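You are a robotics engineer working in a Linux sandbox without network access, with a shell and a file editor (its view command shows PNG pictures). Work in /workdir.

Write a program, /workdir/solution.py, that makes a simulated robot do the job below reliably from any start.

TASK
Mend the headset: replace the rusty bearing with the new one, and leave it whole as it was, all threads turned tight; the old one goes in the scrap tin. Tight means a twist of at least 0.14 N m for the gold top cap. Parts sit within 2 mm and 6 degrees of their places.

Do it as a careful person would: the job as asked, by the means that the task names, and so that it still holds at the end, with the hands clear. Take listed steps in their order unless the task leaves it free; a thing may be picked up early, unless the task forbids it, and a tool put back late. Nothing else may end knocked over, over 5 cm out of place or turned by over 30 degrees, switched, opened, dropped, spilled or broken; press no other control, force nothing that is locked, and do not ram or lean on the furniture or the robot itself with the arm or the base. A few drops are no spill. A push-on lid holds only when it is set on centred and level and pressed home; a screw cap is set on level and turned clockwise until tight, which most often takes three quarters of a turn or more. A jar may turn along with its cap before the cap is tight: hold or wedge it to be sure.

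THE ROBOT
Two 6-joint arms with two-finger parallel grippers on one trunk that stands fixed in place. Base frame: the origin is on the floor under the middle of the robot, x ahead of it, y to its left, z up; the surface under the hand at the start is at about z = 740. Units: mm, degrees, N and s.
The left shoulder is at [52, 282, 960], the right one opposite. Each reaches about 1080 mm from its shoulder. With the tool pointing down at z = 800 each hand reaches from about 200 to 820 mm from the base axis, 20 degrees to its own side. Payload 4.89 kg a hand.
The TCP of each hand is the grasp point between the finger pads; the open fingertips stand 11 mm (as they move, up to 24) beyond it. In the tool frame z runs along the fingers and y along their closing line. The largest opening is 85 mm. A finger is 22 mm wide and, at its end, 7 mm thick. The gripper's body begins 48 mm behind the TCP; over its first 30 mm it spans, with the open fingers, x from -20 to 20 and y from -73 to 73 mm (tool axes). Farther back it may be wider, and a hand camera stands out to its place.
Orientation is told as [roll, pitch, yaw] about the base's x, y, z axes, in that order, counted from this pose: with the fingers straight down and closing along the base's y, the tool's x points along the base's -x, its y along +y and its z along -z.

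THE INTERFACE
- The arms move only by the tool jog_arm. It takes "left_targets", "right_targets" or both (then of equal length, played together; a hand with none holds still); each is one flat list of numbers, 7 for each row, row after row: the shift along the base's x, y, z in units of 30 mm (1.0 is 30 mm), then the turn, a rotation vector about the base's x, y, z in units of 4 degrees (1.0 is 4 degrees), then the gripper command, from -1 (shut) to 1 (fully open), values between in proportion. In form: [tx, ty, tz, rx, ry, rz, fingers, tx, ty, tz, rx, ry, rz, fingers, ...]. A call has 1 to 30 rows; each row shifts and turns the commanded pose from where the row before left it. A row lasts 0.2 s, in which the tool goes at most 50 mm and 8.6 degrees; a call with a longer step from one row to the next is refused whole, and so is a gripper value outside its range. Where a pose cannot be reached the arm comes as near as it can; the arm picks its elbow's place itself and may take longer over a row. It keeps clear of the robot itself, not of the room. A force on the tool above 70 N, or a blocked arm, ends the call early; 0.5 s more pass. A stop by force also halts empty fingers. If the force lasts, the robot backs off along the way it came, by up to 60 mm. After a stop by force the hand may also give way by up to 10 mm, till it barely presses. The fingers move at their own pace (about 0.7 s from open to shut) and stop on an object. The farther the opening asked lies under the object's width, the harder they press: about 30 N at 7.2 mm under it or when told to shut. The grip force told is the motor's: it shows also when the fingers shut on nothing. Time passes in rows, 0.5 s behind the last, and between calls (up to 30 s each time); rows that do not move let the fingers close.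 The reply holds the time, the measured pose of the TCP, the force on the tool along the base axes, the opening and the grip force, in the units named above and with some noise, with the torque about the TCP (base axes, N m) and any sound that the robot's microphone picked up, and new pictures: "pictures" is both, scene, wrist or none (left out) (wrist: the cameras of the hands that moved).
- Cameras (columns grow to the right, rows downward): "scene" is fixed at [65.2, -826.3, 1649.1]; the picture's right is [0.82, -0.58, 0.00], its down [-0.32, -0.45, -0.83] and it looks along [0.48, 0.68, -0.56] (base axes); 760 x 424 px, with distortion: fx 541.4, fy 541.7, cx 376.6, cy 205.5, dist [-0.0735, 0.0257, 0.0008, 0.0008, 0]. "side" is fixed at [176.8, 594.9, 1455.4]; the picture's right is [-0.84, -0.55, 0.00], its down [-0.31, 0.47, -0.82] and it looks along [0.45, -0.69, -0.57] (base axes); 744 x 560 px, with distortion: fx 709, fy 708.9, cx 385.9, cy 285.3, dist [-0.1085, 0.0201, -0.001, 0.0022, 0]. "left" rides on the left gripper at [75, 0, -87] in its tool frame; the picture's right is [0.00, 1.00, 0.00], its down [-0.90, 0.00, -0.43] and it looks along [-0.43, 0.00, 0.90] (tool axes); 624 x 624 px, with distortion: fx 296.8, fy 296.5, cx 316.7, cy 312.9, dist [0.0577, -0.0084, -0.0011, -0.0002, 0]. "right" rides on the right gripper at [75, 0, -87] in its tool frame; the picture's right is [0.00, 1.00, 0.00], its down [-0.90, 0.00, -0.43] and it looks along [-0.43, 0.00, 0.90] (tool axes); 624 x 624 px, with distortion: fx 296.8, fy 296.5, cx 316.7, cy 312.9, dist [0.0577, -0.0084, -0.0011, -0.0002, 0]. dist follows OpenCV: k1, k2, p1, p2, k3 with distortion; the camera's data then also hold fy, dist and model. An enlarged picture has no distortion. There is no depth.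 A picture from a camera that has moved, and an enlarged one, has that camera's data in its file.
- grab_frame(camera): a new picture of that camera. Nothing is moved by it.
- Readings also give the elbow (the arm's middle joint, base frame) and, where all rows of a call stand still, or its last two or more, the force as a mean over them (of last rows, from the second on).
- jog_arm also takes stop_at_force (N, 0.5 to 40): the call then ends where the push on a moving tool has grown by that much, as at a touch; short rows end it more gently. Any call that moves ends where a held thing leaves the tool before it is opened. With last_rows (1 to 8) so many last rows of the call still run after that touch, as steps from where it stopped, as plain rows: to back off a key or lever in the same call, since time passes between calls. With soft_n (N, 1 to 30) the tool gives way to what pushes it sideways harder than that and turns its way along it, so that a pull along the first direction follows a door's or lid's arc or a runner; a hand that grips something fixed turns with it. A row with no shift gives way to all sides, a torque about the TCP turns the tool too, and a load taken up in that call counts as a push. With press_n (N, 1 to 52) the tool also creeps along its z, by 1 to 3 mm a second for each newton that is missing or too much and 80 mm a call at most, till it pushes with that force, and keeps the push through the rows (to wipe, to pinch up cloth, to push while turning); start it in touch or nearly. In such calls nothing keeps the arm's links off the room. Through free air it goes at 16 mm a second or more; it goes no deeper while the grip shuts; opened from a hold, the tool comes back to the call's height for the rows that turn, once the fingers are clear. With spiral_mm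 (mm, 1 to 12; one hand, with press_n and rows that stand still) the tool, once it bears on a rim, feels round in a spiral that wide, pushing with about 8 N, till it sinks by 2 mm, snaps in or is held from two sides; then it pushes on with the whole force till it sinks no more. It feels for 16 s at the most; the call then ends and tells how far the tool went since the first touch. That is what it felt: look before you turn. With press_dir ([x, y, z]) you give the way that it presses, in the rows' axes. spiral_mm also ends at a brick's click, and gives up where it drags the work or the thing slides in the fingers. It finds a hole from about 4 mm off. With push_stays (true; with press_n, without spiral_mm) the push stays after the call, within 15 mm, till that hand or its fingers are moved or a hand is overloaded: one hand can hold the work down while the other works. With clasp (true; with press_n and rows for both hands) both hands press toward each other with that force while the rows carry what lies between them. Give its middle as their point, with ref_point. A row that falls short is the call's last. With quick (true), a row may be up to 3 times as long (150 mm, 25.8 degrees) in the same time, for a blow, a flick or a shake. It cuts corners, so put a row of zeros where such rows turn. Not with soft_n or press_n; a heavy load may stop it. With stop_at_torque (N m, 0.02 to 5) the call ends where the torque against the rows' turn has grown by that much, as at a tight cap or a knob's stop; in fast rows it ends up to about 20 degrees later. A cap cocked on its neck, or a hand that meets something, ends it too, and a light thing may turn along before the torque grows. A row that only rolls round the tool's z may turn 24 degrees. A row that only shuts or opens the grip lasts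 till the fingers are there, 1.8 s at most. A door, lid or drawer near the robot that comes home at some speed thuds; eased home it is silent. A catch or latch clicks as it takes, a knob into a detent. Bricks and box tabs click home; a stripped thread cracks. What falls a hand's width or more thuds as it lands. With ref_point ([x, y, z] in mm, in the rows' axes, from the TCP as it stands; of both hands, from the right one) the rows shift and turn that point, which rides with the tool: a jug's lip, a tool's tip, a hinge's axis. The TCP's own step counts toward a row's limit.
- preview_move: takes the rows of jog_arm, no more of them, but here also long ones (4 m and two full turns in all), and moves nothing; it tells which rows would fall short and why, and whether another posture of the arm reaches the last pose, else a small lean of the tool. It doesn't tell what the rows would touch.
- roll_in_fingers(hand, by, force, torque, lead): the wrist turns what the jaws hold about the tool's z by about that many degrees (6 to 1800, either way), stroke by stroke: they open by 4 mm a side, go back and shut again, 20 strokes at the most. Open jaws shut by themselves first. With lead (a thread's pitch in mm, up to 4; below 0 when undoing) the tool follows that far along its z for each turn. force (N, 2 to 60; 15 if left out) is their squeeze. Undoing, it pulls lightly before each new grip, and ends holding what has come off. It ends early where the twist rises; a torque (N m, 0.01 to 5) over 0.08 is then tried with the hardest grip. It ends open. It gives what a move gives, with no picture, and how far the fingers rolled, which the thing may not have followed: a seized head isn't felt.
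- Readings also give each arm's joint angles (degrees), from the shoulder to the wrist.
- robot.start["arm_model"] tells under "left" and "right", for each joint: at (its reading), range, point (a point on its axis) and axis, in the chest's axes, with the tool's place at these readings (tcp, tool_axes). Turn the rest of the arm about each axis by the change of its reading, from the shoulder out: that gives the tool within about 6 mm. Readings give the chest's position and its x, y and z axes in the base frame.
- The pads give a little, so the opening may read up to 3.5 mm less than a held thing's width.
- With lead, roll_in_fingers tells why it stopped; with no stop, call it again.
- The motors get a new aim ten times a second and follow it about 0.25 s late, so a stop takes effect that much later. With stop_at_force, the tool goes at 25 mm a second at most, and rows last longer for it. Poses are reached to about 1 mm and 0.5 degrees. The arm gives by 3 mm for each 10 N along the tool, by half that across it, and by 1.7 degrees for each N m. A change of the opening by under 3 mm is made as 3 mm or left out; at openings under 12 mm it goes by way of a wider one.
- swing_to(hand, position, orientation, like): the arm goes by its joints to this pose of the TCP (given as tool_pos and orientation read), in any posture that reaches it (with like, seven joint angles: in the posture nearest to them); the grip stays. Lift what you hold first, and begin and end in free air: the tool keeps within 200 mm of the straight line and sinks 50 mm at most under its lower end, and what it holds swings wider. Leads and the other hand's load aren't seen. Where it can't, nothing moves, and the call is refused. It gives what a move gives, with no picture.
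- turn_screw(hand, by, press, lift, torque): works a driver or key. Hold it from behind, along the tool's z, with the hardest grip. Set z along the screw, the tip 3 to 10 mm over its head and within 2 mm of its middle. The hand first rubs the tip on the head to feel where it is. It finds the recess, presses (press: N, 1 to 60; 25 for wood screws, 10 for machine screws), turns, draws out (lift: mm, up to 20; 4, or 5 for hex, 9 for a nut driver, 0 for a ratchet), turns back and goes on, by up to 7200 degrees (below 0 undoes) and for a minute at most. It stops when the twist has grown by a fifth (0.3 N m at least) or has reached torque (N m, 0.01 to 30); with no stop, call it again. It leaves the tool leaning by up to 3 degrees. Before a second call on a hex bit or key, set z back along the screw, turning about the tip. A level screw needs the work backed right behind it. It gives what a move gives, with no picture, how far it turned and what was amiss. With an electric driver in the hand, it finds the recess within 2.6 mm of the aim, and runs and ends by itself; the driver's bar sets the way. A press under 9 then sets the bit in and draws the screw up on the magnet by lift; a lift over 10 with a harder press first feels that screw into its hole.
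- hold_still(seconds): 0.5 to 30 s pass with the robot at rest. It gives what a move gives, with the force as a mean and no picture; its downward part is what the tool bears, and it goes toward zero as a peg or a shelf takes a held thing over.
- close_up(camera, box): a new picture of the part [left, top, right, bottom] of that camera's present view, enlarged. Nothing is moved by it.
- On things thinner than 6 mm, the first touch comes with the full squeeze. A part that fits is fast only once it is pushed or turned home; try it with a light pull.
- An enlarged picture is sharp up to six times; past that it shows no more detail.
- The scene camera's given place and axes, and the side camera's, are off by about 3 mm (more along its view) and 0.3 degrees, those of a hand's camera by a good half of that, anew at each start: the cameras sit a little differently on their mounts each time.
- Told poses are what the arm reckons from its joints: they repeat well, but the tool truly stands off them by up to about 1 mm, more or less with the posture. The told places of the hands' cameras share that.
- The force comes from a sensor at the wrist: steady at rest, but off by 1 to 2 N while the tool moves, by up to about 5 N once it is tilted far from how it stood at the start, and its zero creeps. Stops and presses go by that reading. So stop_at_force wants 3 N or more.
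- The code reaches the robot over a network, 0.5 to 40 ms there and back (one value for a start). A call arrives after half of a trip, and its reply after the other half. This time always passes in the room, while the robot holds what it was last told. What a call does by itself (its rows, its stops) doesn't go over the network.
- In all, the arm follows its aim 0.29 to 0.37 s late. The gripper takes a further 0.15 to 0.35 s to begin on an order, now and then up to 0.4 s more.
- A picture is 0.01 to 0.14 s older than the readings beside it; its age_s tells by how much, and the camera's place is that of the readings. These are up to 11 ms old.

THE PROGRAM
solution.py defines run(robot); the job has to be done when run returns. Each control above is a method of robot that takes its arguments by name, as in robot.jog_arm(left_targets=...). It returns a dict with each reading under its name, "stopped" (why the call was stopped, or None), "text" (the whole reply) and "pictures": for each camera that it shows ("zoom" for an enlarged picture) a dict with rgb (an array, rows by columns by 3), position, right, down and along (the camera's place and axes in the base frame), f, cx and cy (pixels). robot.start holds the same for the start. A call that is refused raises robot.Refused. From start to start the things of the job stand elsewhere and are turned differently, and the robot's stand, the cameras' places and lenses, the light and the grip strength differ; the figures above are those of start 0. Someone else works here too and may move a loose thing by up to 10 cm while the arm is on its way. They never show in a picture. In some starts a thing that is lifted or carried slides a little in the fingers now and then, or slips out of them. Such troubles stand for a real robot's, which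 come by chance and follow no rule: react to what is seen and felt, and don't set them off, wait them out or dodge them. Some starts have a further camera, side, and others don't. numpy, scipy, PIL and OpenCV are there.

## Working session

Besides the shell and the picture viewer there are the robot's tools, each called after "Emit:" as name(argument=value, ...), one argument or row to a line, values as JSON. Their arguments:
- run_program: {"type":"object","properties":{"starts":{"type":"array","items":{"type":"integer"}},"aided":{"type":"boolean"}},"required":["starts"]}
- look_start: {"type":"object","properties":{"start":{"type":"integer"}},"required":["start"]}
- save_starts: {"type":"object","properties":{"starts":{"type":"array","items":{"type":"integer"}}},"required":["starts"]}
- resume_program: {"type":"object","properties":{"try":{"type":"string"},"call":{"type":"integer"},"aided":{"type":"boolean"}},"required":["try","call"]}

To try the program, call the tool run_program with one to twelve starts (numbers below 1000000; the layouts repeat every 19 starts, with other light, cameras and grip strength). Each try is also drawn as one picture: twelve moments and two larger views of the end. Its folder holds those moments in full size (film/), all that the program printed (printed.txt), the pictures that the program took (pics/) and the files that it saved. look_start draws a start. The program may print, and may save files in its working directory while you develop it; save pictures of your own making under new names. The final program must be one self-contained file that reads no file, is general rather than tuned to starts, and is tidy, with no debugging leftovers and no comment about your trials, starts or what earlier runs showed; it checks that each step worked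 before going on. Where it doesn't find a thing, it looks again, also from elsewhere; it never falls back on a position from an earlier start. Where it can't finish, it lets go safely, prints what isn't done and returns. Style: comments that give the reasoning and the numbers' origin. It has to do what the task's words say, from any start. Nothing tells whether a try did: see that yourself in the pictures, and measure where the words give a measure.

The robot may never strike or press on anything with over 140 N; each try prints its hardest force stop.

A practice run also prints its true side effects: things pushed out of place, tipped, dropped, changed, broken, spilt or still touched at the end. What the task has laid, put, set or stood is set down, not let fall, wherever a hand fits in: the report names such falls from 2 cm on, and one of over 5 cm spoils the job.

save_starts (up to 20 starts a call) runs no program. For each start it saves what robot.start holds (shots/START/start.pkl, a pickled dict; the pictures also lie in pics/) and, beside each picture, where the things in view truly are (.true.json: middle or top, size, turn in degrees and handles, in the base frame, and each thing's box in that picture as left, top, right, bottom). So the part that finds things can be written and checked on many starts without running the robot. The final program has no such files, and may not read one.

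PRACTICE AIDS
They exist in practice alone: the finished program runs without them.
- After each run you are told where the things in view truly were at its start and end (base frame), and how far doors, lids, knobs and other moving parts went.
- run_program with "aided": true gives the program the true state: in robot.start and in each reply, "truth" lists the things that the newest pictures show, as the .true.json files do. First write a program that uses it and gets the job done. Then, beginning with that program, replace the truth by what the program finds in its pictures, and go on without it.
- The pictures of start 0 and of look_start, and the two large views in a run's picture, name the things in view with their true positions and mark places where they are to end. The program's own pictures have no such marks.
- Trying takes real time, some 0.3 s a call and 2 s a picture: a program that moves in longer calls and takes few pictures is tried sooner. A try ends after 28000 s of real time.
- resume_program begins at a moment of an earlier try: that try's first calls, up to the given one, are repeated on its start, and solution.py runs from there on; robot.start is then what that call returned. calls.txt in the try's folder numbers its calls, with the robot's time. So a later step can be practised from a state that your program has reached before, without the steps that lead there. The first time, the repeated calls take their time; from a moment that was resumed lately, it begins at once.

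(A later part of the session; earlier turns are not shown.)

```bash
cd /workdir; cat > lg.sh <<'EOF'
#!/bin/bash
sed -E "s/ e \[[^]]*\]//; s/ Tz [-0-9.]+//; s/ j6 [-0-9.]+//; s/'size.*'yaw'/yaw/; s/\{'name': //; s/ +/ /g; s/the force on the tool (changed|passed its)/F/; s/by as much.*//; s/\(the readings.*//; s/stopped in //; s/\((left|right) hand\)//" $1/printed.txt
EOF
chmod +x lg.sh; ./lg.sh runs/009_start0 | sed -n '10,75p' | grep -vE "lifted|above|carried" | cut -c1-130; ./lg.sh runs/009_start1 | sed -n '3,20p' | cut -c1-130
```

```text
 cap held rel [ -0.8 -0.4 -25.1] abs [604.0, 25.0, 942.0] -21.0 0
 74.2 down [529.7 -31.6 935.9] o [ 6.1 -5.9 0.1] F [ 0.1 -0.1 1. ] w 33.9 row 4 : F 
 cap put rel [ 0.2 3.4 -229.8] abs [530.0, -28.0, 741.0] -19.0 0
 81.4 shut stem [604.9 25. 911.8] o [-0.3 -0.1 -0.1] F [0.1 0.4 0.3] w 36.9 
 stem held rel [-32. -2.2 -9.4] abs [573.0, 23.0, 949.0] -87.0 1
 89.1 down [465. -60. 768.1] o [-0.3 0.1 -0.1] F [ 0.3 -0.4 -0.3] w 36.9 row 7 : F 
 stem put rel [-32.2 -2. -43.3] abs [433.0, -62.0, 760.0] -87.0 0
 97.1 shut sleeve [604.9 24.7 892.4] o [ 0.1 -0.2 0. ] F [0.4 0.9 0.3] w 34.5 
 sleeve held rel [ 0.4 -0.1 -16.8] abs [605.0, 25.0, 938.0] -89.0 0
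 104.8 down [464.6 110.5 763.8] o [ 0. -0.2 -0.1] F [ 0.1 -0.2 0.8] w 34.5 row 6 : F 
 sleeve put rel [ 0.4 -0.6 -51.8] abs [465.0, 110.0, 747.0] -89.0 0
 113.1 shut cover [605.3 25.4 878.2] o [ 0.2 -0.1 0.5] F [-0.1 0. 0.2] w 45.6 
 cover held rel [ -0.1 -0.2 -15.7] abs [605.0, 25.0, 936.0] -88.0 0
 120.3 down [464.7 24.9 762.2] o [0.2 0. 0.5] F [0.2 0.4 1.2] w 45.6 row 6 : F 
 cover put rel [ 0. -0.1 -51.5] abs [465.0, 25.0, 746.0] -89.0 0
 129.9 touch tube [605.5 25.3 877.3] o [-0.2 0.2 -0.5] F [0. 0.2 0.9] w 44.4 row 8 : F 
 132.6 shut rusty [605.1 24.9 877.8] o [-0.1 0.2 -0.5] F [0.5 0.1 0.1] w 41.7 
 rusty held rel [ 0.1 0.1 -22.6] abs [605.0, 25.0, 934.0] -88.0 0
 141.9 down [ 677.8 -126.9 770.3] o [ 0.1 -0.4 0. ] F [0.1 0.2 0.8] w 41.7 row 7 : F 
 rusty put rel [ 0.6 -0.1 -57. ] abs [678.0, -127.0, 748.0] -88.0 0
 152.0 shut new [587.6 -87.4 781.4] o [0. 0.3 0. ] F [ 0.3 -0.1 0.3] w 41.1 
 new held rel [ 0.3 -0.5 -19.5] abs [588.0, -88.0, 792.0] -90.0 0
 new over rel [ 0.2 0. -19. ] abs [605.0, 25.0, 935.0] -90.0 0
 155.5 over [604.8 25. 954. ] o [0. 0.3 0. ] F [ 0. 0.5 -0.2] w 41.1 
 159.8 slid on [606.1 24.8 877.7] o [0. 0.1 0. ] F [-0.2 0.1 0.6] w 41.1 row 17 : F 
 bottom 854.3000000000001
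 new fitted rel [ 2.1 -0.2 -112.1] abs [606.0, 25.0, 858.0] -90.0 7
 170.1 shut cover [465.1 25.2 763.2] o [-0.1 0.1 0. ] F [0.4 0. 0.4] w 45.6 
 cover held rel [ -0.3 0.1 -17.3] abs [465.0, 25.0, 776.0] -89.0 0
 cover over rel [ -0.4 0.1 -17.9] abs [605.0, 25.0, 935.0] -89.0 0
 173.5 over [605.4 24.9 952.9] o [-0.1 0.1 0. ] F [-0.2 0.3 -0.7] w 45.6 
 177.6 slid on [605.1 24.9 880. ] o [-0.1 0.1 0. ] F [0.1 0.6 0.8] w 45.6 row 16 : F 
 bottom 856.8
 cover fitted rel [ -0.2 0. -107. ] abs [605.0, 25.0, 863.0] -89.0 0
 187.6 shut sleeve [465.3 110.2 765.2] o [-0.1 0. 0. ] F [0.2 0.3 0.2] w 34.5 
 sleeve held rel [ -1. 0. -17.7] abs [464.0, 110.0, 777.0] -89.0 0
 sleeve over rel [ -0.1 -0.5 -17.5] abs [604.0, 24.0, 938.0] -90.0 0
 191.3 over [604.1 24.5 955.5] o [-0.1 0. 0. ] F [-0.3 0.2 -0.1] w 34.5 
 193.4 slid on [605. 24.8 933.4] o [ 0.1 -0.2 0.1] F [ 0.7 1. -0.5] w 34.5 row 8 : F 
 bottom 908.1999999999999
 sleeve fitted rel [ 0.5 0.4 -93.9] abs [605.0, 25.0, 876.0] -86.0 0
 203.6 shut stem [465.3 -60.3 768. ] o [0. 0.3 3.2] F [-0.2 0.5 0.1] w 36.3 
 stem held rel [-32.2 -1.8 -8.2] abs [433.0, -62.0, 790.0] -87.0 0
 206.0 DROP [500.1 -38.6 894.4] o [-0.2 0.2 -0.1] F [-0.6 0. 0. ] w 22.8 row 5 : the held thing left the tool; the commanded pose 
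row 5 : the held thing left the tool; the commanded pose is now the measured one
sg 1.0
 24.1 turned [ 904.7 -175.2 949. ] o [ -0.1 -0.2 172.4] F [-1.2 -1. -1.1] w 34.0 
 34.2 turned [ 905.1 -175.2 950.9] o [ 0.1 -0.1 172.4] F [ 0.3 0.1 -0.1] w 34.7 
 44.4 turned [ 904.8 -175. 951. ] o [ 0.2 -0.1 172.4] F [-1.4 -0.3 0. ] w 34.7 
 55.1 turned [ 905.1 -175.2 952.9] o [ 0. -0.2 172.3] F [ 0.9 -0.2 0. ] w 34.0 
 65.2 turned [ 904.7 -175. 952.9] o [ 0.1 -0.2 172.4] F [ 0.6 -0.9 0.1] w 34.7 
 66.2 pull [ 904.9 -174.9 956.2] o [ 0. -0.1 172.3] F [ 0. -0.3 -0.1] w 34.7 
 cap held rel [ 0. -0.4 -24.3] abs [905.0, -175.0, 942.0] -53.0 0
 cap carried rel [ 4.6 1.4 -17.9] abs [770.0, -344.0, 764.0] -50.0 29
 78.3 down [ 765.6 -345.5 767.7] o [ 3.7 -4.5 -0.3] F [ 0.5 -0.1 1.3] w 34.0 row 9 : F 
 cap put rel [ 5.8 3.6 -53.1] abs [771.0, -342.0, 749.0] -46.0 29
 stem above rel [-31.1 -8.6 -66.5] abs [874.0, -183.0, 903.0] -76.0 1
 86.6 shut stem [ 904.5 -175. 912.2] o [-0.1 -0.1 0.1] F [-0.4 -0.8 0. ] w 37.1 
 88.0 lifted [ 904.8 -175. 959. ] o [-0.1 -0.2 0.1] F [ 0.2 -0.6 -1.5] w 37.1 
 stem held rel [-30.8 -8. -9. ] abs [874.0, -183.0, 950.0] -76.0 1
 stem carried rel [-30.1 -8.2 -8.8] abs [734.0, -269.0, 769.0] -76.0 1
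 95.4 down [ 765. -260.6 768.7] o [-0.3 0.1 0. ] F [ 0.3 -0.7 0.4] w 37.1 row 7 : F 
 stem put rel [-29.1 -7.4 -43.7] abs [735.0, -268.0, 760.0] -76.0 0
```

```bash
cd /workdir; ls; ls runs; cat solution.py; cat lg.sh; cat vis0.py; cat mont.py
```

```text
__pycache__
lg.sh
lib0.py
lib1.py
mont.py
pics
runs
shots
solution.py
start0
v
vis0.py
002_start0
003_start0
004_start0
005_start0
006_start0
007_start0
008_start1
008_start2
009_start0
009_start1
009_start12
009_start16
009_start3
009_start4
009_start6
009_start9
import numpy as np, pickle, cv2
from scipy.spatial.transform import Rotation as Rot
np.set_printoptions(suppress=True,precision=1)
def rot(o): return Rot.from_euler('xyz',o,degrees=True)
def tip(w): return 11+np.sqrt(57.13**2-(37.57-(85-w)/2)**2)-43.04
class Dropped(Exception): pass
class Arm:
    def __init__(s,robot,hand):
        s.r=robot; s.h=hand; s.last=robot.start; s.g=1.0; s.sync(); s.held=None; s.n=0
    def sync(s): s.p=s.get('tool_pos'); s.R=rot(s.get('orientation'))
    def get(s,k): return np.array(s.last[s.h+'_'+k],float)
    def show(s,tag=''):
        L=s.last
        print(f"{L['time_s']:6.1f}",tag,s.get('tool_pos'),'e',s.get('tool_pos')-s.p,'o',s.get('orientation'),'F',s.get('contact_force'),'Tz',s.get('wrist_torque')[2],'w',s.get('gripper_width'),'j6',s.get('joint angles')[-1],(L['stopped'] or '')[:110],flush=True)
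    def jog(s,rows,**kw):
        s.last=s.r.jog_arm(**{s.h+'_targets':[float(x) for r in rows for x in r]},**kw)
        if s.last['stopped'] or 'press_n' in kw or 'soft_n' in kw: s.sync()
        else:
            for r in rows:
                s.p=s.p+30*np.array(r[:3]); s.R=Rot.from_rotvec(np.radians(4*np.array(r[3:6])))*s.R
            if np.linalg.norm(s.get('contact_force'))<2: s.p=s.p+0.5*(s.get('tool_pos')-s.p)
        if s.held and (s.get('gripper_width')<s.held-4 or 'left' in (s.last['stopped'] or '').replace('left hand','')):
            s.show('DROP'); print(s.last['stopped']); print([l for l in s.last['text'].split('\n') if 'sound' in l or 'heard' in l]); s.held=None; raise Dropped()
        return s.last
    def go(s,*ps,o=None,w=None,step=40,hold=0,**kw):
        if w is not None: s.g=w/42.5-1
        rows=[]; p0=s.p; R0=s.R
        for p in ps:
            p=np.array(p,float); R=R0 if o is None else (o if isinstance(o,Rot) else rot(o))
            d=p-p0; rv=np.degrees((R*R0.inv()).as_rotvec())
            n=int(max(1,np.ceil(np.linalg.norm(d)/step),np.ceil(np.linalg.norm(rv)/8)))
            rows+=[list(d/n/30)+list(rv/n/4)+[s.g]]*n; p0=p; R0=R
        rows+=[[0]*6+[s.g]]*hold
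        while rows:
            s.jog(rows[:30],**kw); rows=rows[30:]
            if s.last['stopped']: break
        return s.last['stopped']
    def dz(s,d,**kw): return s.go(s.p+[0,0,d],**kw)
    def roll(s,deg,dz=0,step=23.9,**kw):
        n=int(np.ceil(abs(deg)/step))
        return s.jog([[0,0,dz/n/30,0,0,deg/n/4,s.g]]*n,**kw)['stopped']
    def j6(s,to): 
        d=s.get('joint angles')[-1]-to
        return d if s.h=='right' else d
    def width(s,w):
        s.g=float(np.clip(w/85*2-1,-1,1)); return s.jog([[0]*6+[s.g]])
    def pic(s,name,box=None):
        r=s.r.grab_frame(camera=s.h) if box is None else s.r.close_up(camera=s.h,box=box)
        p=r['pictures'][s.h if box is None else 'zoom']; p['tool']=(s.get('tool_pos'),s.get('orientation'),s.get('gripper_width')); p['truth']=r.get('truth')
        s.n+=1; pickle.dump(p,open(f'{s.n:02d}_{name}.pkl','wb')); return r
def find(r,name):
    for t in r.get('truth',[]):
        if name in t['name'] and 'centre' in t and not (t['name']=='new bearing' and t['centre'][2]==774 and t['yaw']==-90 and t['foot_top_z']==[770,778]): return t
PART=dict(cap=('gold top cap',34,914.8,10.2),stem=('black stem',37,883,5),sleeve=('red steerer',34,868,1),cover=('bearing cover',46,856.6,-0.6),rusty=('rusty',41,851,4.5),new=('new bearing',41,851,0.5))
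Z=[156,156,468,468]
def run(robot):
    T=robot.start['truth']; H=np.array(find(robot.start,'top cap')['centre'][:2])
    tin=[t for t in T if t['name']=='scrap tin'][0]; tin=np.array((tin.get('top') or tin['centre'])[:2])
    base=dict(left=np.array([60,420.]),right=np.array([60,-420.]))
    cost={h:max(np.linalg.norm(H-b)+40,np.linalg.norm(H+[-17,-112]-b),np.linalg.norm(tin-b)-90) for h,b in base.items()}
    h=min(cost,key=cost.get); o='left' if h=='right' else 'right'
    a=Arm(robot,h); b=Arm(robot,o); O=[0,0,0]
    b.go([380,np.sign(base[o][1])*560,1200]); a.last=b.last
    print('hand',h,cost)
    a.go([H[0]-110,H[1],1060],o=O); a.pic('survey')
    a.go([*H,975]); a.pic('cap0',Z); a.width(0)
    a.go([*H,964]); a.dz(-10,step=1.5,stop_at_force=3); a.show('touch cap')
    a.go([*H,975],w=46)
    j=a.get('joint angles')[-1]; a.roll(20); sg=np.sign(j-a.get('joint angles')[-1]); print('sg',sg)
    def to_j6(v): a.roll(sg*(a.get('joint angles')[-1]-v*sg))
    to_j6(165); a.pic('cap1',Z)
    a.go([*H,948.5],step=20)
    for i in range(7):
        a.width(0)
        if i==0: a.pic('capgrip',Z); a.roll(30,0.08,step=8); a.roll(300,300/360)
        else: a.roll(330,330/360)
        a.show('turned')
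        if i>=4:
            z=a.p[2]; a.dz(3,hold=1); a.show('pull')
            if a.get('contact_force')[2]>-3: break
            a.dz(-3)
        a.width(44); a.roll(-330); a.go([*H,948.5+(i+1)*330/360])
    spots=[H+[-140,y] for y in (0,-85,85,-170,170,255,-255)]
    spots=[p for p in spots if np.linalg.norm(p-tin)>125 and np.linalg.norm(p-base[h])<900]
    where={}; dest=dict(stem=spots[1],cap=spots[3],sleeve=spots[2],cover=spots[0],rusty=tin)
    def report(k,tag):
        t=find(a.pic(k+'_'+tag,Z),PART[k][0])
        if t: print('      ',k,tag,'rel',np.array(t['centre'])-a.get('tool_pos'),'abs',t['centre'],t['yaw'],t['tilt'])
        return t
    def axis(k,t):
        c=np.array(t['centre'],float); y=np.radians(t['yaw']+90)
        return (c[:2]+(32*np.array([np.cos(y),np.sin(y)]) if k=='stem' else 0)),t['foot_top_z'][0],t['yaw']+90 if k=='stem' else 0
    def lost(k):
        a.last=robot.hold_still(seconds=1)
        a.go([*a.p[:2],max(a.p[2],975)],w=85,o=O); a.go([H[0]-110,H[1],1060]); t=find(a.pic(k+'_lost'),PART[k][0])
        t=t or find(robot.grab_frame(camera='scene'),PART[k][0])
        print('   lost',k,t); where[k]=axis(k,t)
        if t['tilt']>10: raise RuntimeError('tilted')
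    def grab(k):
        name,d,seat,g=PART[k]; xy,z,yaw=where[k]
        on=np.linalg.norm(xy-H)<3
        zz=z+g+tip(d) if on or z>745 else max(z+g,740.8)+tip(d)
        if not on:
            a.go([*a.p[:2],max(a.p[2],850)],w=d+14)
            if np.linalg.norm(a.p[:2]-H)<100 or k=='new': a.go([*a.p[:2],975],[*xy,975])
            a.go([*xy,a.p[2]],[*xy,zz+35],o=[0,0,yaw])
            t=report(k,'above')
            if t and np.linalg.norm(axis(k,t)[0]-xy)>2:
                print('MOVED',k); where[k]=axis(k,t); return grab(k)
        else:
            a.go([*a.p[:2],970],[*xy,970],o=O,w=d+12); report(k,'above')
        if k=='rusty' and on:
            a.go([*xy,zz+8],step=25); a.width(44.5); a.dz(-12,step=1.5,stop_at_force=3); a.show('touch tube'); a.dz(0.5)
        else: a.go([*xy,zz+4],[*xy,zz],step=25)
        a.width(0); a.show('shut '+k); a.held=d
        a.under=a.get('tool_pos')[2]-z
        if on: a.go([*xy,930+a.under],step=15)
        else: a.dz(30,step=15)
        a.show('lifted'); report(k,'held')
    def park(k):
        d=PART[k][1]; xy=dest[k]; z=(744 if k=='rusty' else 740)+a.under; o=rot(O)
        out=np.linalg.norm(xy-base[h])-905
        if out>0:
            u=(xy-base[h])/np.linalg.norm(xy-base[h]); ang=np.arcsin(out/242); o=Rot.from_rotvec(ang*np.array([u[1],-u[0],0])); xy=xy-u*a.under*np.sin(ang); z+=6
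        if np.linalg.norm(a.p[:2]-H)<5: a.go([H[0]-55,H[1],a.p[2]],step=30)
        if k=='rusty': a.go([H[0]-110,H[1]-30,z+60],[H[0]-80,H[1]-110,z+50],[*xy,z+45],o=o,step=30)
        else: a.go([H[0]-110,(H[1]+xy[1])/2,z+90],[*xy,z+45],o=o,step=30)
        a.go([*xy,z+8],step=20); report(k,'carried')
        a.dz(-20,step=2,stop_at_force=3); a.show('down'); a.held=None
        a.width(d+12); a.dz(35); t=report(k,'put'); where[k]=axis(k,t)
    def fit(k):
        name,d,seat,g=PART[k]; top=930+a.under
        a.go([*a.p[:2],a.p[2]+30],[H[0]-70,H[1]+0.5*(a.p[1]-H[1]),top],[*H,top],o=O,step=30); report(k,'over'); a.show('over')
        if k=='cap':
            to_j6(-165); a.go([*H,top-6]); a.dz(-14,step=1.5,stop_at_force=4); a.show('cap in'); return
        a.go([*H,seat+a.under-3],step=5,stop_at_force=10); a.show('slid on'); print('      bottom',a.get('tool_pos')[2]-a.under)
        a.held=None; a.width(d+10); a.go([*H,970],step=30); report(k,'fitted')
    def persist(k,last,held=False):
        for n in range(5):
            try:
                if not held: grab(k)
                return last(k)
            except Dropped: lost(k); held=False
    a.held=34; a.under=a.get('tool_pos')[2]-3-919.2
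    def capoff(k):
        if np.linalg.norm(a.p[:2]-H)<5:
            a.dz(10); y=a.get('orientation')[2]; a.roll(-y if y>0 else -y-360); report(k,'held')
        park(k)
    persist('cap',capoff,True)
    for k in ('stem','sleeve','cover','rusty'):
        where[k]=(H,PART[k][2],0); persist(k,park)
    a.dz(40); a.pic('tin')
    where['new']=(H+[-17,-112],758,0)
    for k in ('new','cover','sleeve','stem','cap'): persist(k,fit)
    a.held=None; total=0
    for i in range(8):
        for part in ((330,23.9),) if total<1000 else ((165,6),(165,6)):
            j=a.get('joint angles')[-1]
            st=a.roll(-part[0],0,step=part[1],press_n=4,stop_at_torque=0.1); total+=abs(a.get('joint angles')[-1]-j); a.show(f'screw {total:.0f}')
            if st: break
        if st: break
        a.width(44); a.roll(330); a.go([*H,a.p[2]]); a.width(0)
    for i in range(6):
        if abs(a.get('wrist_torque')[2])>0.24: break
        a.roll(-3); a.show('more')
    a.width(50); a.dz(25); r=a.pic('end',Z)
    for k in PART: print(k,find(robot.grab_frame(camera='scene') if k=='cap' else r,PART[k][0]))
#!/bin/bash
sed -E "s/ e \[[^]]*\]//; s/ Tz [-0-9.]+//; s/ j6 [-0-9.]+//; s/'size.*'yaw'/yaw/; s/\{'name': //; s/ +/ /g; s/the force on the tool (changed|passed its)/F/; s/by as much.*//; s/\(the readings.*//; s/stopped in //; s/\((left|right) hand\)//" $1/printed.txt
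import numpy as np, cv2, pickle, json, glob
def project(pic,P):
    d=np.asarray(P,float)-pic['position']
    z=d@pic['along']; x=d@pic['right']/z; y=d@pic['down']/z
    if 'dist' in pic:
        k1,k2,p1,p2,k3=pic['dist']; r=np.minimum(x*x+y*y,3); s=1+r*(k1+r*(k2+r*k3))
        x,y=x*s+2*p1*x*y+p2*(r+2*x*x), y*s+p1*(r+2*y*y)+2*p2*x*y
    return np.stack([pic['f']*x+pic['cx'],pic.get('fy',pic['f'])*y+pic['cy']],-1)
def ortho(pic,c,half,z,mm=1.0):
    t=np.arange(-half,half,mm)
    X,Y=np.meshgrid(c[0]-t,c[1]-t,indexing='ij')
    uv=project(pic,np.stack([X,Y,np.full_like(X,z)],-1)).astype(np.float32)
    return cv2.remap(pic['rgb'],uv[...,0],uv[...,1],cv2.INTER_LINEAR)
def start(i):
    s=pickle.load(open(f'/workdir/shots/{i}/start.pkl','rb')); T={}
    for f in glob.glob(f'/workdir/shots/{i}/pics/*.true.json'):
        for t in json.load(open(f))['things']:
            if 'centre' in t and t['centre'][2]==774: continue
            T[t['name']]=t
    return s,T
import sys,cv2,numpy as np
# usage: mont.py out cols size files...
out,cols,size=sys.argv[1],int(sys.argv[2]),int(sys.argv[3])
ims=[]
for f in sys.argv[4:]:
    a=cv2.imread(f); h,w=a.shape[:2]; k=size/max(h,w)
    a=cv2.resize(a,(int(w*k),int(h*k)),interpolation=cv2.INTER_AREA)
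    b=np.zeros((size,size,3),np.uint8); b[:a.shape[0],:a.shape[1]]=a
    cv2.putText(b,'/'.join(f.split('/')[-3:]).replace('runs/','').replace('pics/','')[:-4],(4,14),0,0.45,(0,255,255),1); ims.append(b)
while len(ims)%cols: ims.append(ims[0]*0)
cv2.imwrite(out,np.vstack([np.hstack(ims[k:k+cols]) for k in range(0,len(ims),cols)]))
```

View /workdir/start0/pics/000_scene.png

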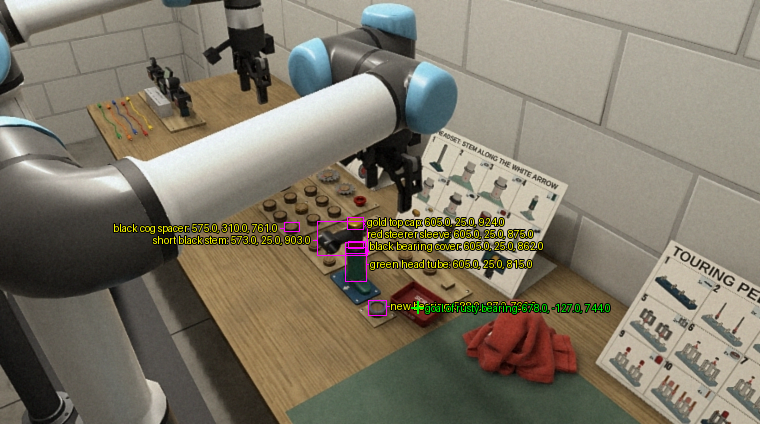

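View /workdir/start0/pics/000_side.png

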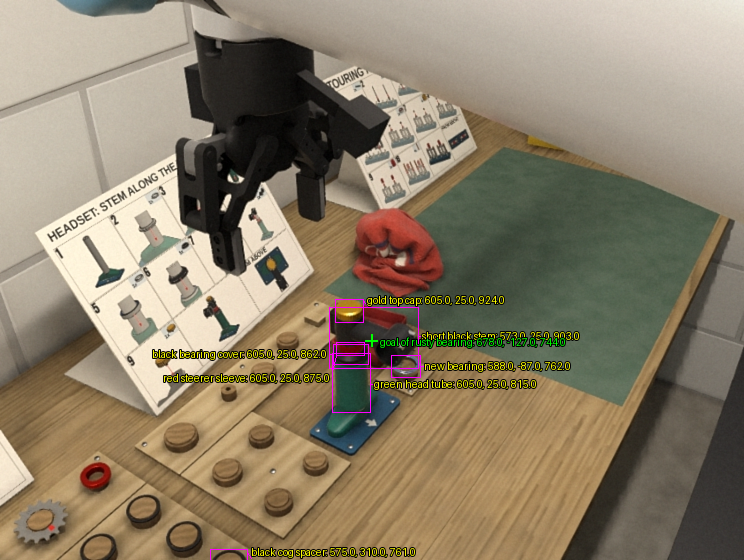

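```bash
cd /workdir; ls runs/009_start1; ./lg.sh runs/009_start1 | cut -c1-170
```

```text
01_survey.pkl
02_cap0.pkl
03_cap1.pkl
04_capgrip.pkl
05_cap_held.pkl
06_cap_carried.pkl
07_cap_put.pkl
08_stem_above.pkl
09_stem_held.pkl
10_stem_carried.pkl
11_stem_put.pkl
12_sleeve_above.pkl
13_sleeve_held.pkl
14_sleeve_carried.pkl
15_sleeve_put.pkl
16_cover_above.pkl
17_cover_held.pkl
18_cover_carried.pkl
19_cover_put.pkl
20_rusty_above.pkl
21_rusty_held.pkl
22_rusty_carried.pkl
23_rusty_put.pkl
24_tin.pkl
25_new_above.pkl
26_new_held.pkl
27_new_over.pkl
28_new_fitted.pkl
29_cover_above.pkl
30_cover_held.pkl
31_cover_over.pkl
32_cover_fitted.pkl
33_sleeve_above.pkl
34_sleeve_held.pkl
35_sleeve_over.pkl
36_sleeve_fitted.pkl
37_stem_above.pkl
38_stem_held.pkl
39_stem_over.pkl
40_stem_fitted.pkl
41_cap_above.pkl
42_cap_held.pkl
43_cap_over.pkl
44_end.pkl
calls.txt
film
film.png
pics
printed.txt
solution.py
hand right {'left': np.float64(1088.7759181760036), 'right': np.float64(919.8011138888152)}
 12.4 touch cap [ 905.1 -175.7 957.9] o [0. 0. 0.] F [-0.4 -0.8 0.8] w 0.0 row 7 : F 
sg 1.0
 24.1 turned [ 904.7 -175.2 949. ] o [ -0.1 -0.2 172.4] F [-1.2 -1. -1.1] w 34.0 
 34.2 turned [ 905.1 -175.2 950.9] o [ 0.1 -0.1 172.4] F [ 0.3 0.1 -0.1] w 34.7 
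 44.4 turned [ 904.8 -175. 951. ] o [ 0.2 -0.1 172.4] F [-1.4 -0.3 0. ] w 34.7 
 55.1 turned [ 905.1 -175.2 952.9] o [ 0. -0.2 172.3] F [ 0.9 -0.2 0. ] w 34.0 
 65.2 turned [ 904.7 -175. 952.9] o [ 0.1 -0.2 172.4] F [ 0.6 -0.9 0.1] w 34.7 
 66.2 pull [ 904.9 -174.9 956.2] o [ 0. -0.1 172.3] F [ 0. -0.3 -0.1] w 34.7 
 cap held rel [ 0. -0.4 -24.3] abs [905.0, -175.0, 942.0] -53.0 0
 cap carried rel [ 4.6 1.4 -17.9] abs [770.0, -344.0, 764.0] -50.0 29
 78.3 down [ 765.6 -345.5 767.7] o [ 3.7 -4.5 -0.3] F [ 0.5 -0.1 1.3] w 34.0 row 9 : F 
 cap put rel [ 5.8 3.6 -53.1] abs [771.0, -342.0, 749.0] -46.0 29
 stem above rel [-31.1 -8.6 -66.5] abs [874.0, -183.0, 903.0] -76.0 1
 86.6 shut stem [ 904.5 -175. 912.2] o [-0.1 -0.1 0.1] F [-0.4 -0.8 0. ] w 37.1 
 88.0 lifted [ 904.8 -175. 959. ] o [-0.1 -0.2 0.1] F [ 0.2 -0.6 -1.5] w 37.1 
 stem held rel [-30.8 -8. -9. ] abs [874.0, -183.0, 950.0] -76.0 1
 stem carried rel [-30.1 -8.2 -8.8] abs [734.0, -269.0, 769.0] -76.0 1
 95.4 down [ 765. -260.6 768.7] o [-0.3 0.1 0. ] F [ 0.3 -0.7 0.4] w 37.1 row 7 : F 
 stem put rel [-29.1 -7.4 -43.7] abs [735.0, -268.0, 760.0] -76.0 0
 sleeve above rel [ -0.1 -0.2 -93.5] abs [905.0, -175.0, 876.0] -89.0 0
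 103.3 shut sleeve [ 904.8 -175.1 893.2] o [ 0.2 -0.1 0. ] F [ 0.3 -0.6 0. ] w 34.3 
 104.9 lifted [ 904.8 -174.9 955. ] o [ 0.2 -0.1 0. ] F [ 0.1 -0.5 -0.2] w 34.3 
 sleeve held rel [ 0.2 -0.1 -17. ] abs [905.0, -175.0, 938.0] -89.0 0
 sleeve carried rel [ 0.8 -0.1 -17.7] abs [766.0, -90.0, 756.0] -89.0 0
 111.2 down [765.2 -89.9 765. ] o [ 0.2 -0.1 0. ] F [ 0.1 -0.5 0.4] w 34.3 row 7 : F 
 sleeve put rel [ 0.7 -0.1 -52.3] abs [766.0, -90.0, 747.0] -89.0 0
 cover above rel [ 0.5 -0.4 -106.6] abs [905.0, -175.0, 863.0] -90.0 0
 119.5 shut cover [ 904.7 -175. 878.6] o [0.1 0. 0. ] F [-0.2 -0.9 0.8] w 45.6 
 121.1 lifted [ 905.4 -174.7 952.3] o [0.2 0. 0. ] F [ 0.5 -0.1 -0.4] w 45.6 
 cover held rel [ -0.4 0.7 -16.3] abs [905.0, -174.0, 936.0] -90.0 0
 cover carried rel [ 0.6 -0.1 -15.9] abs [766.0, -175.0, 755.0] -90.0 0
 126.9 down [ 765.7 -174.8 761.8] o [0.2 0. 0. ] F [ 0.3 -0.9 0.5] w 45.6 row 6 : F 
 cover put rel [ 0.8 0. -51.4] abs [766.0, -175.0, 746.0] -90.0 0
 rusty above rel [ -0.3 -0.4 -114.5] abs [905.0, -175.0, 855.0] -90.0 0
 136.9 touch tube [ 904.8 -174.6 876.5] o [-0.3 0.2 0. ] F [ 0.5 -0.1 0.9] w 44.9 row 8 : F 
 139.6 shut rusty [ 904.8 -174.7 877.2] o [-0.3 0.1 0. ] F [ 0.4 -1.1 0.4] w 41.5 
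 141.4 lifted [ 904.6 -175.2 955.6] o [-0.3 0.1 0. ] F [ 0.3 -0.4 -0.6] w 41.5 
 rusty held rel [ 0.4 0.2 -21.6] abs [905.0, -175.0, 934.0] -89.0 0
 rusty carried rel [ -0.3 -0.1 -22.2] abs [895.0, -382.0, 756.0] -89.0 0
 150.1 down [ 894.8 -381.9 769.7] o [ 0.1 -0.2 0.1] F [0.2 0.1 1.1] w 41.5 row 6 : F 
 rusty put rel [ 0.5 0.3 -21.6] abs [895.0, -382.0, 781.0] -89.0 0
 new above rel [ 0.4 -0.3 -54.7] abs [888.0, -287.0, 762.0] -90.0 0
 161.5 shut new [ 889.6 -287.3 792.1] o [ 0. -0.2 0. ] F [-2.4 -1.6 18.5] w 41.5 
 162.6 lifted [ 888.1 -287. 811.4] o [0. 0. 0.] F [ 0.3 -0.6 -0.1] w 41.5 
 new held rel [ -0.1 0. -49.4] abs [888.0, -287.0, 762.0] -90.0 0
 new over rel [ -16.8 -112.1 -202.2] abs [888.0, -287.0, 762.0] -90.0 0
 165.2 over [ 904.8 -174.9 964.2] o [0. 0. 0.] F [ 0.8 -0.8 -0.2] w 41.5 
 169.3 slid on [ 904.5 -174.6 883.1] o [0. 0. 0.] F [ 0.5 -0.4 0.4] w 41.5 
 bottom 849.0
 new fitted rel [ -17.1 -111.1 -208. ] abs [888.0, -287.0, 762.0] -90.0 0
 cover above rel [ 0.9 -0.3 -52.5] abs [766.0, -175.0, 746.0] -90.0 0
 181.4 shut cover [ 766. -174.7 762.8] o [ 0. -0.1 0. ] F [ 0.7 -0.6 0.3] w 45.6 
 182.4 lifted [ 765.7 -175.2 792.8] o [ 0. -0.1 0. ] F [ 0.2 -0.6 -0.5] w 45.6 
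 cover held rel [ 0.3 0.2 -17.8] abs [766.0, -175.0, 775.0] -90.0 0
 cover over rel [ 0.4 -0.1 -17.4] abs [905.0, -175.0, 936.0] -90.0 0
 184.9 over [ 904.6 -174.9 953.4] o [ 0.1 -0.1 0. ] F [ 0.4 -0.1 0.2] w 45.6 
 189.0 slid on [ 904.8 -175.1 879.4] o [ 0. -0.1 0. ] F [ 0.3 -0.7 1. ] w 45.6 row 16 : F 
 bottom 856.6
 cover fitted rel [ -0.1 -0.6 -106.5] abs [905.0, -175.0, 863.0] -90.0 0
 sleeve above rel [ -0.1 0.2 -53.3] abs [766.0, -90.0, 747.0] -89.0 0
 199.6 shut sleeve [765.7 -90.3 765.3] o [0.1 0. 0. ] F [ 0.7 -0.4 0.4] w 34.3 
 200.7 lifted [766.1 -90.5 794.7] o [0.1 0. 0. ] F [ 0.1 -0.4 -0.5] w 34.3 
 sleeve held rel [ -0.1 0.5 -17.7] abs [766.0, -90.0, 777.0] -89.0 0
 sleeve over rel [ -0.7 0.5 -18.4] abs [904.0, -174.0, 937.0] -89.0 0
 203.3 over [ 904.7 -174.5 955.4] o [0.1 0. 0. ] F [ 0.7 -0.3 0.2] w 34.3 
 205.5 slid on [ 905.2 -175.3 932.1] o [ 0. -0.1 0. ] F [ 0. -0.2 -0.6] w 34.3 row 8 : F 
 bottom 906.8000000000001
 sleeve fitted rel [ 0.9 -0.5 -94.4] abs [905.0, -175.0, 876.0] -91.0 0
 stem above rel [-31.2 -8.1 -44. ] abs [735.0, -268.0, 760.0] -76.0 0
 215.7 shut stem [ 766.2 -260.4 768.6] o [ 0.2 0.2 13.9] F [ 0.3 -0.5 0.2] w 36.7 
 216.7 lifted [ 766.2 -260.2 798.6] o [ 0.2 0.2 13.9] F [ 0.4 -0.5 -1.5] w 36.7 
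 stem held rel [-31.2 -7.8 -8.6] abs [735.0, -268.0, 790.0] -76.0 0
 stem over rel [-32.7 0.1 -8.6] abs [872.0, -175.0, 951.0] -89.0 0
 219.6 over [ 904.7 -175.1 959.6] o [ 0.3 0.3 -0.1] F [ 0. -0.6 -0.9] w 36.7 
 221.8 slid on [ 905.8 -175. 935.9] o [ 0.3 0.3 -0.1] F [ 0.2 -0.8 -1. ] w 36.7 row 8 : F 
 bottom 907.3
 stem fitted rel [-31.6 0.5 -66.8] abs [873.0, -175.0, 903.0] -90.0 1
 cap above rel [ 0.1 0.6 -50.9] abs [771.0, -342.0, 749.0] -46.0 29
 233.5 shut cap [ 770.3 -342.4 764.4] o [-0.4 0. -0.1] F [ 0.7 -0.7 0.3] w 35.4 
 234.5 lifted [ 769.9 -342.4 794.3] o [-0.4 0. -0.1] F [ 0.4 -0.6 -0.9] w 35.4 
 cap held rel [ 0.1 -0.6 -15.3] abs [770.0, -343.0, 779.0] -46.0 29
 cap over rel [ 0. -0.8 -15.3] abs [905.0, -176.0, 949.0] -46.0 29
 237.5 over [ 905. -175.2 964.3] o [-0.4 0. -0.1] F [ 0.5 -0.9 -0.1] w 35.4 
 243.7 cap in [ 905.4 -174.9 947.5] o [ -0.2 -0.1 172.8] F [ 0.3 -0.8 1.3] w 35.4 row 10 : F 
 248.6 screw 330 [ 904.4 -175. 945.9] o [ 0.1 -0.1 -157.4] F [ 0.3 -0.6 3.1] w 35.4 
 258.0 screw 450 [ 905.1 -175.1 946. ] o [-0.2 0. 53.4] F [ 0.6 -0.5 1.5] w 34.7 row 6 : the torque grew by the amount asked; the commanded pose is now the measured one
 258.8 more [ 905.1 -175.1 946. ] o [-0.2 0. 51. ] F [ 0.6 -0.5 0.2] w 34.7 
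 259.6 more [ 905.1 -175.1 946. ] o [-0.2 0. 48. ] F [ 0.6 -0.5 0.3] w 34.7 
 260.5 more [ 905.1 -175.1 946. ] o [-0.2 0. 45.2] F [ 0.4 -0.4 0.3] w 34.7 
 261.3 more [ 905.1 -175.1 946. ] o [-0.2 0. 42.1] F [ 0.4 -0.3 0.5] w 34.7 
 262.1 more [ 905.1 -175.1 946. ] o [-0.2 0. 39. ] F [ 0.5 -0.6 0.5] w 34.7 
 262.9 more [ 905.1 -175.1 946. ] o [-0.2 0. 36. ] F [ 0.4 -0.6 0.1] w 34.7 
cap 'gold top cap', 'centre': [905.0, -175.0, 928.0], yaw: 22.0, 'tilt': 0, 'foot_top_z': [918.0, 938.0]}
stem 'short black stem', 'centre': [889.0, -203.0, 903.0], yaw: -30.0, 'tilt': 1, 'foot_top_z': [882.0, 924.0]}
sleeve 'red steerer sleeve', 'centre': [905.0, -175.0, 876.0], yaw: 163.0, 'tilt': 0, 'foot_top_z': [868.0, 883.0]}
cover 'black bearing cover', 'centre': [905.0, -175.0, 862.0], yaw: -90.0, 'tilt': 0, 'foot_top_z': [857.0, 868.0]}
rusty 'rusty bearing', 'centre': [905.0, -175.0, 855.0], yaw: -90.0, 'tilt': 0, 'foot_top_z': [851.0, 859.0]}
new 'new bearing', 'centre': [888.0, -287.0, 762.0], yaw: -90.0, 'tilt': 0, 'foot_top_z': [758.0, 766.0]}
```

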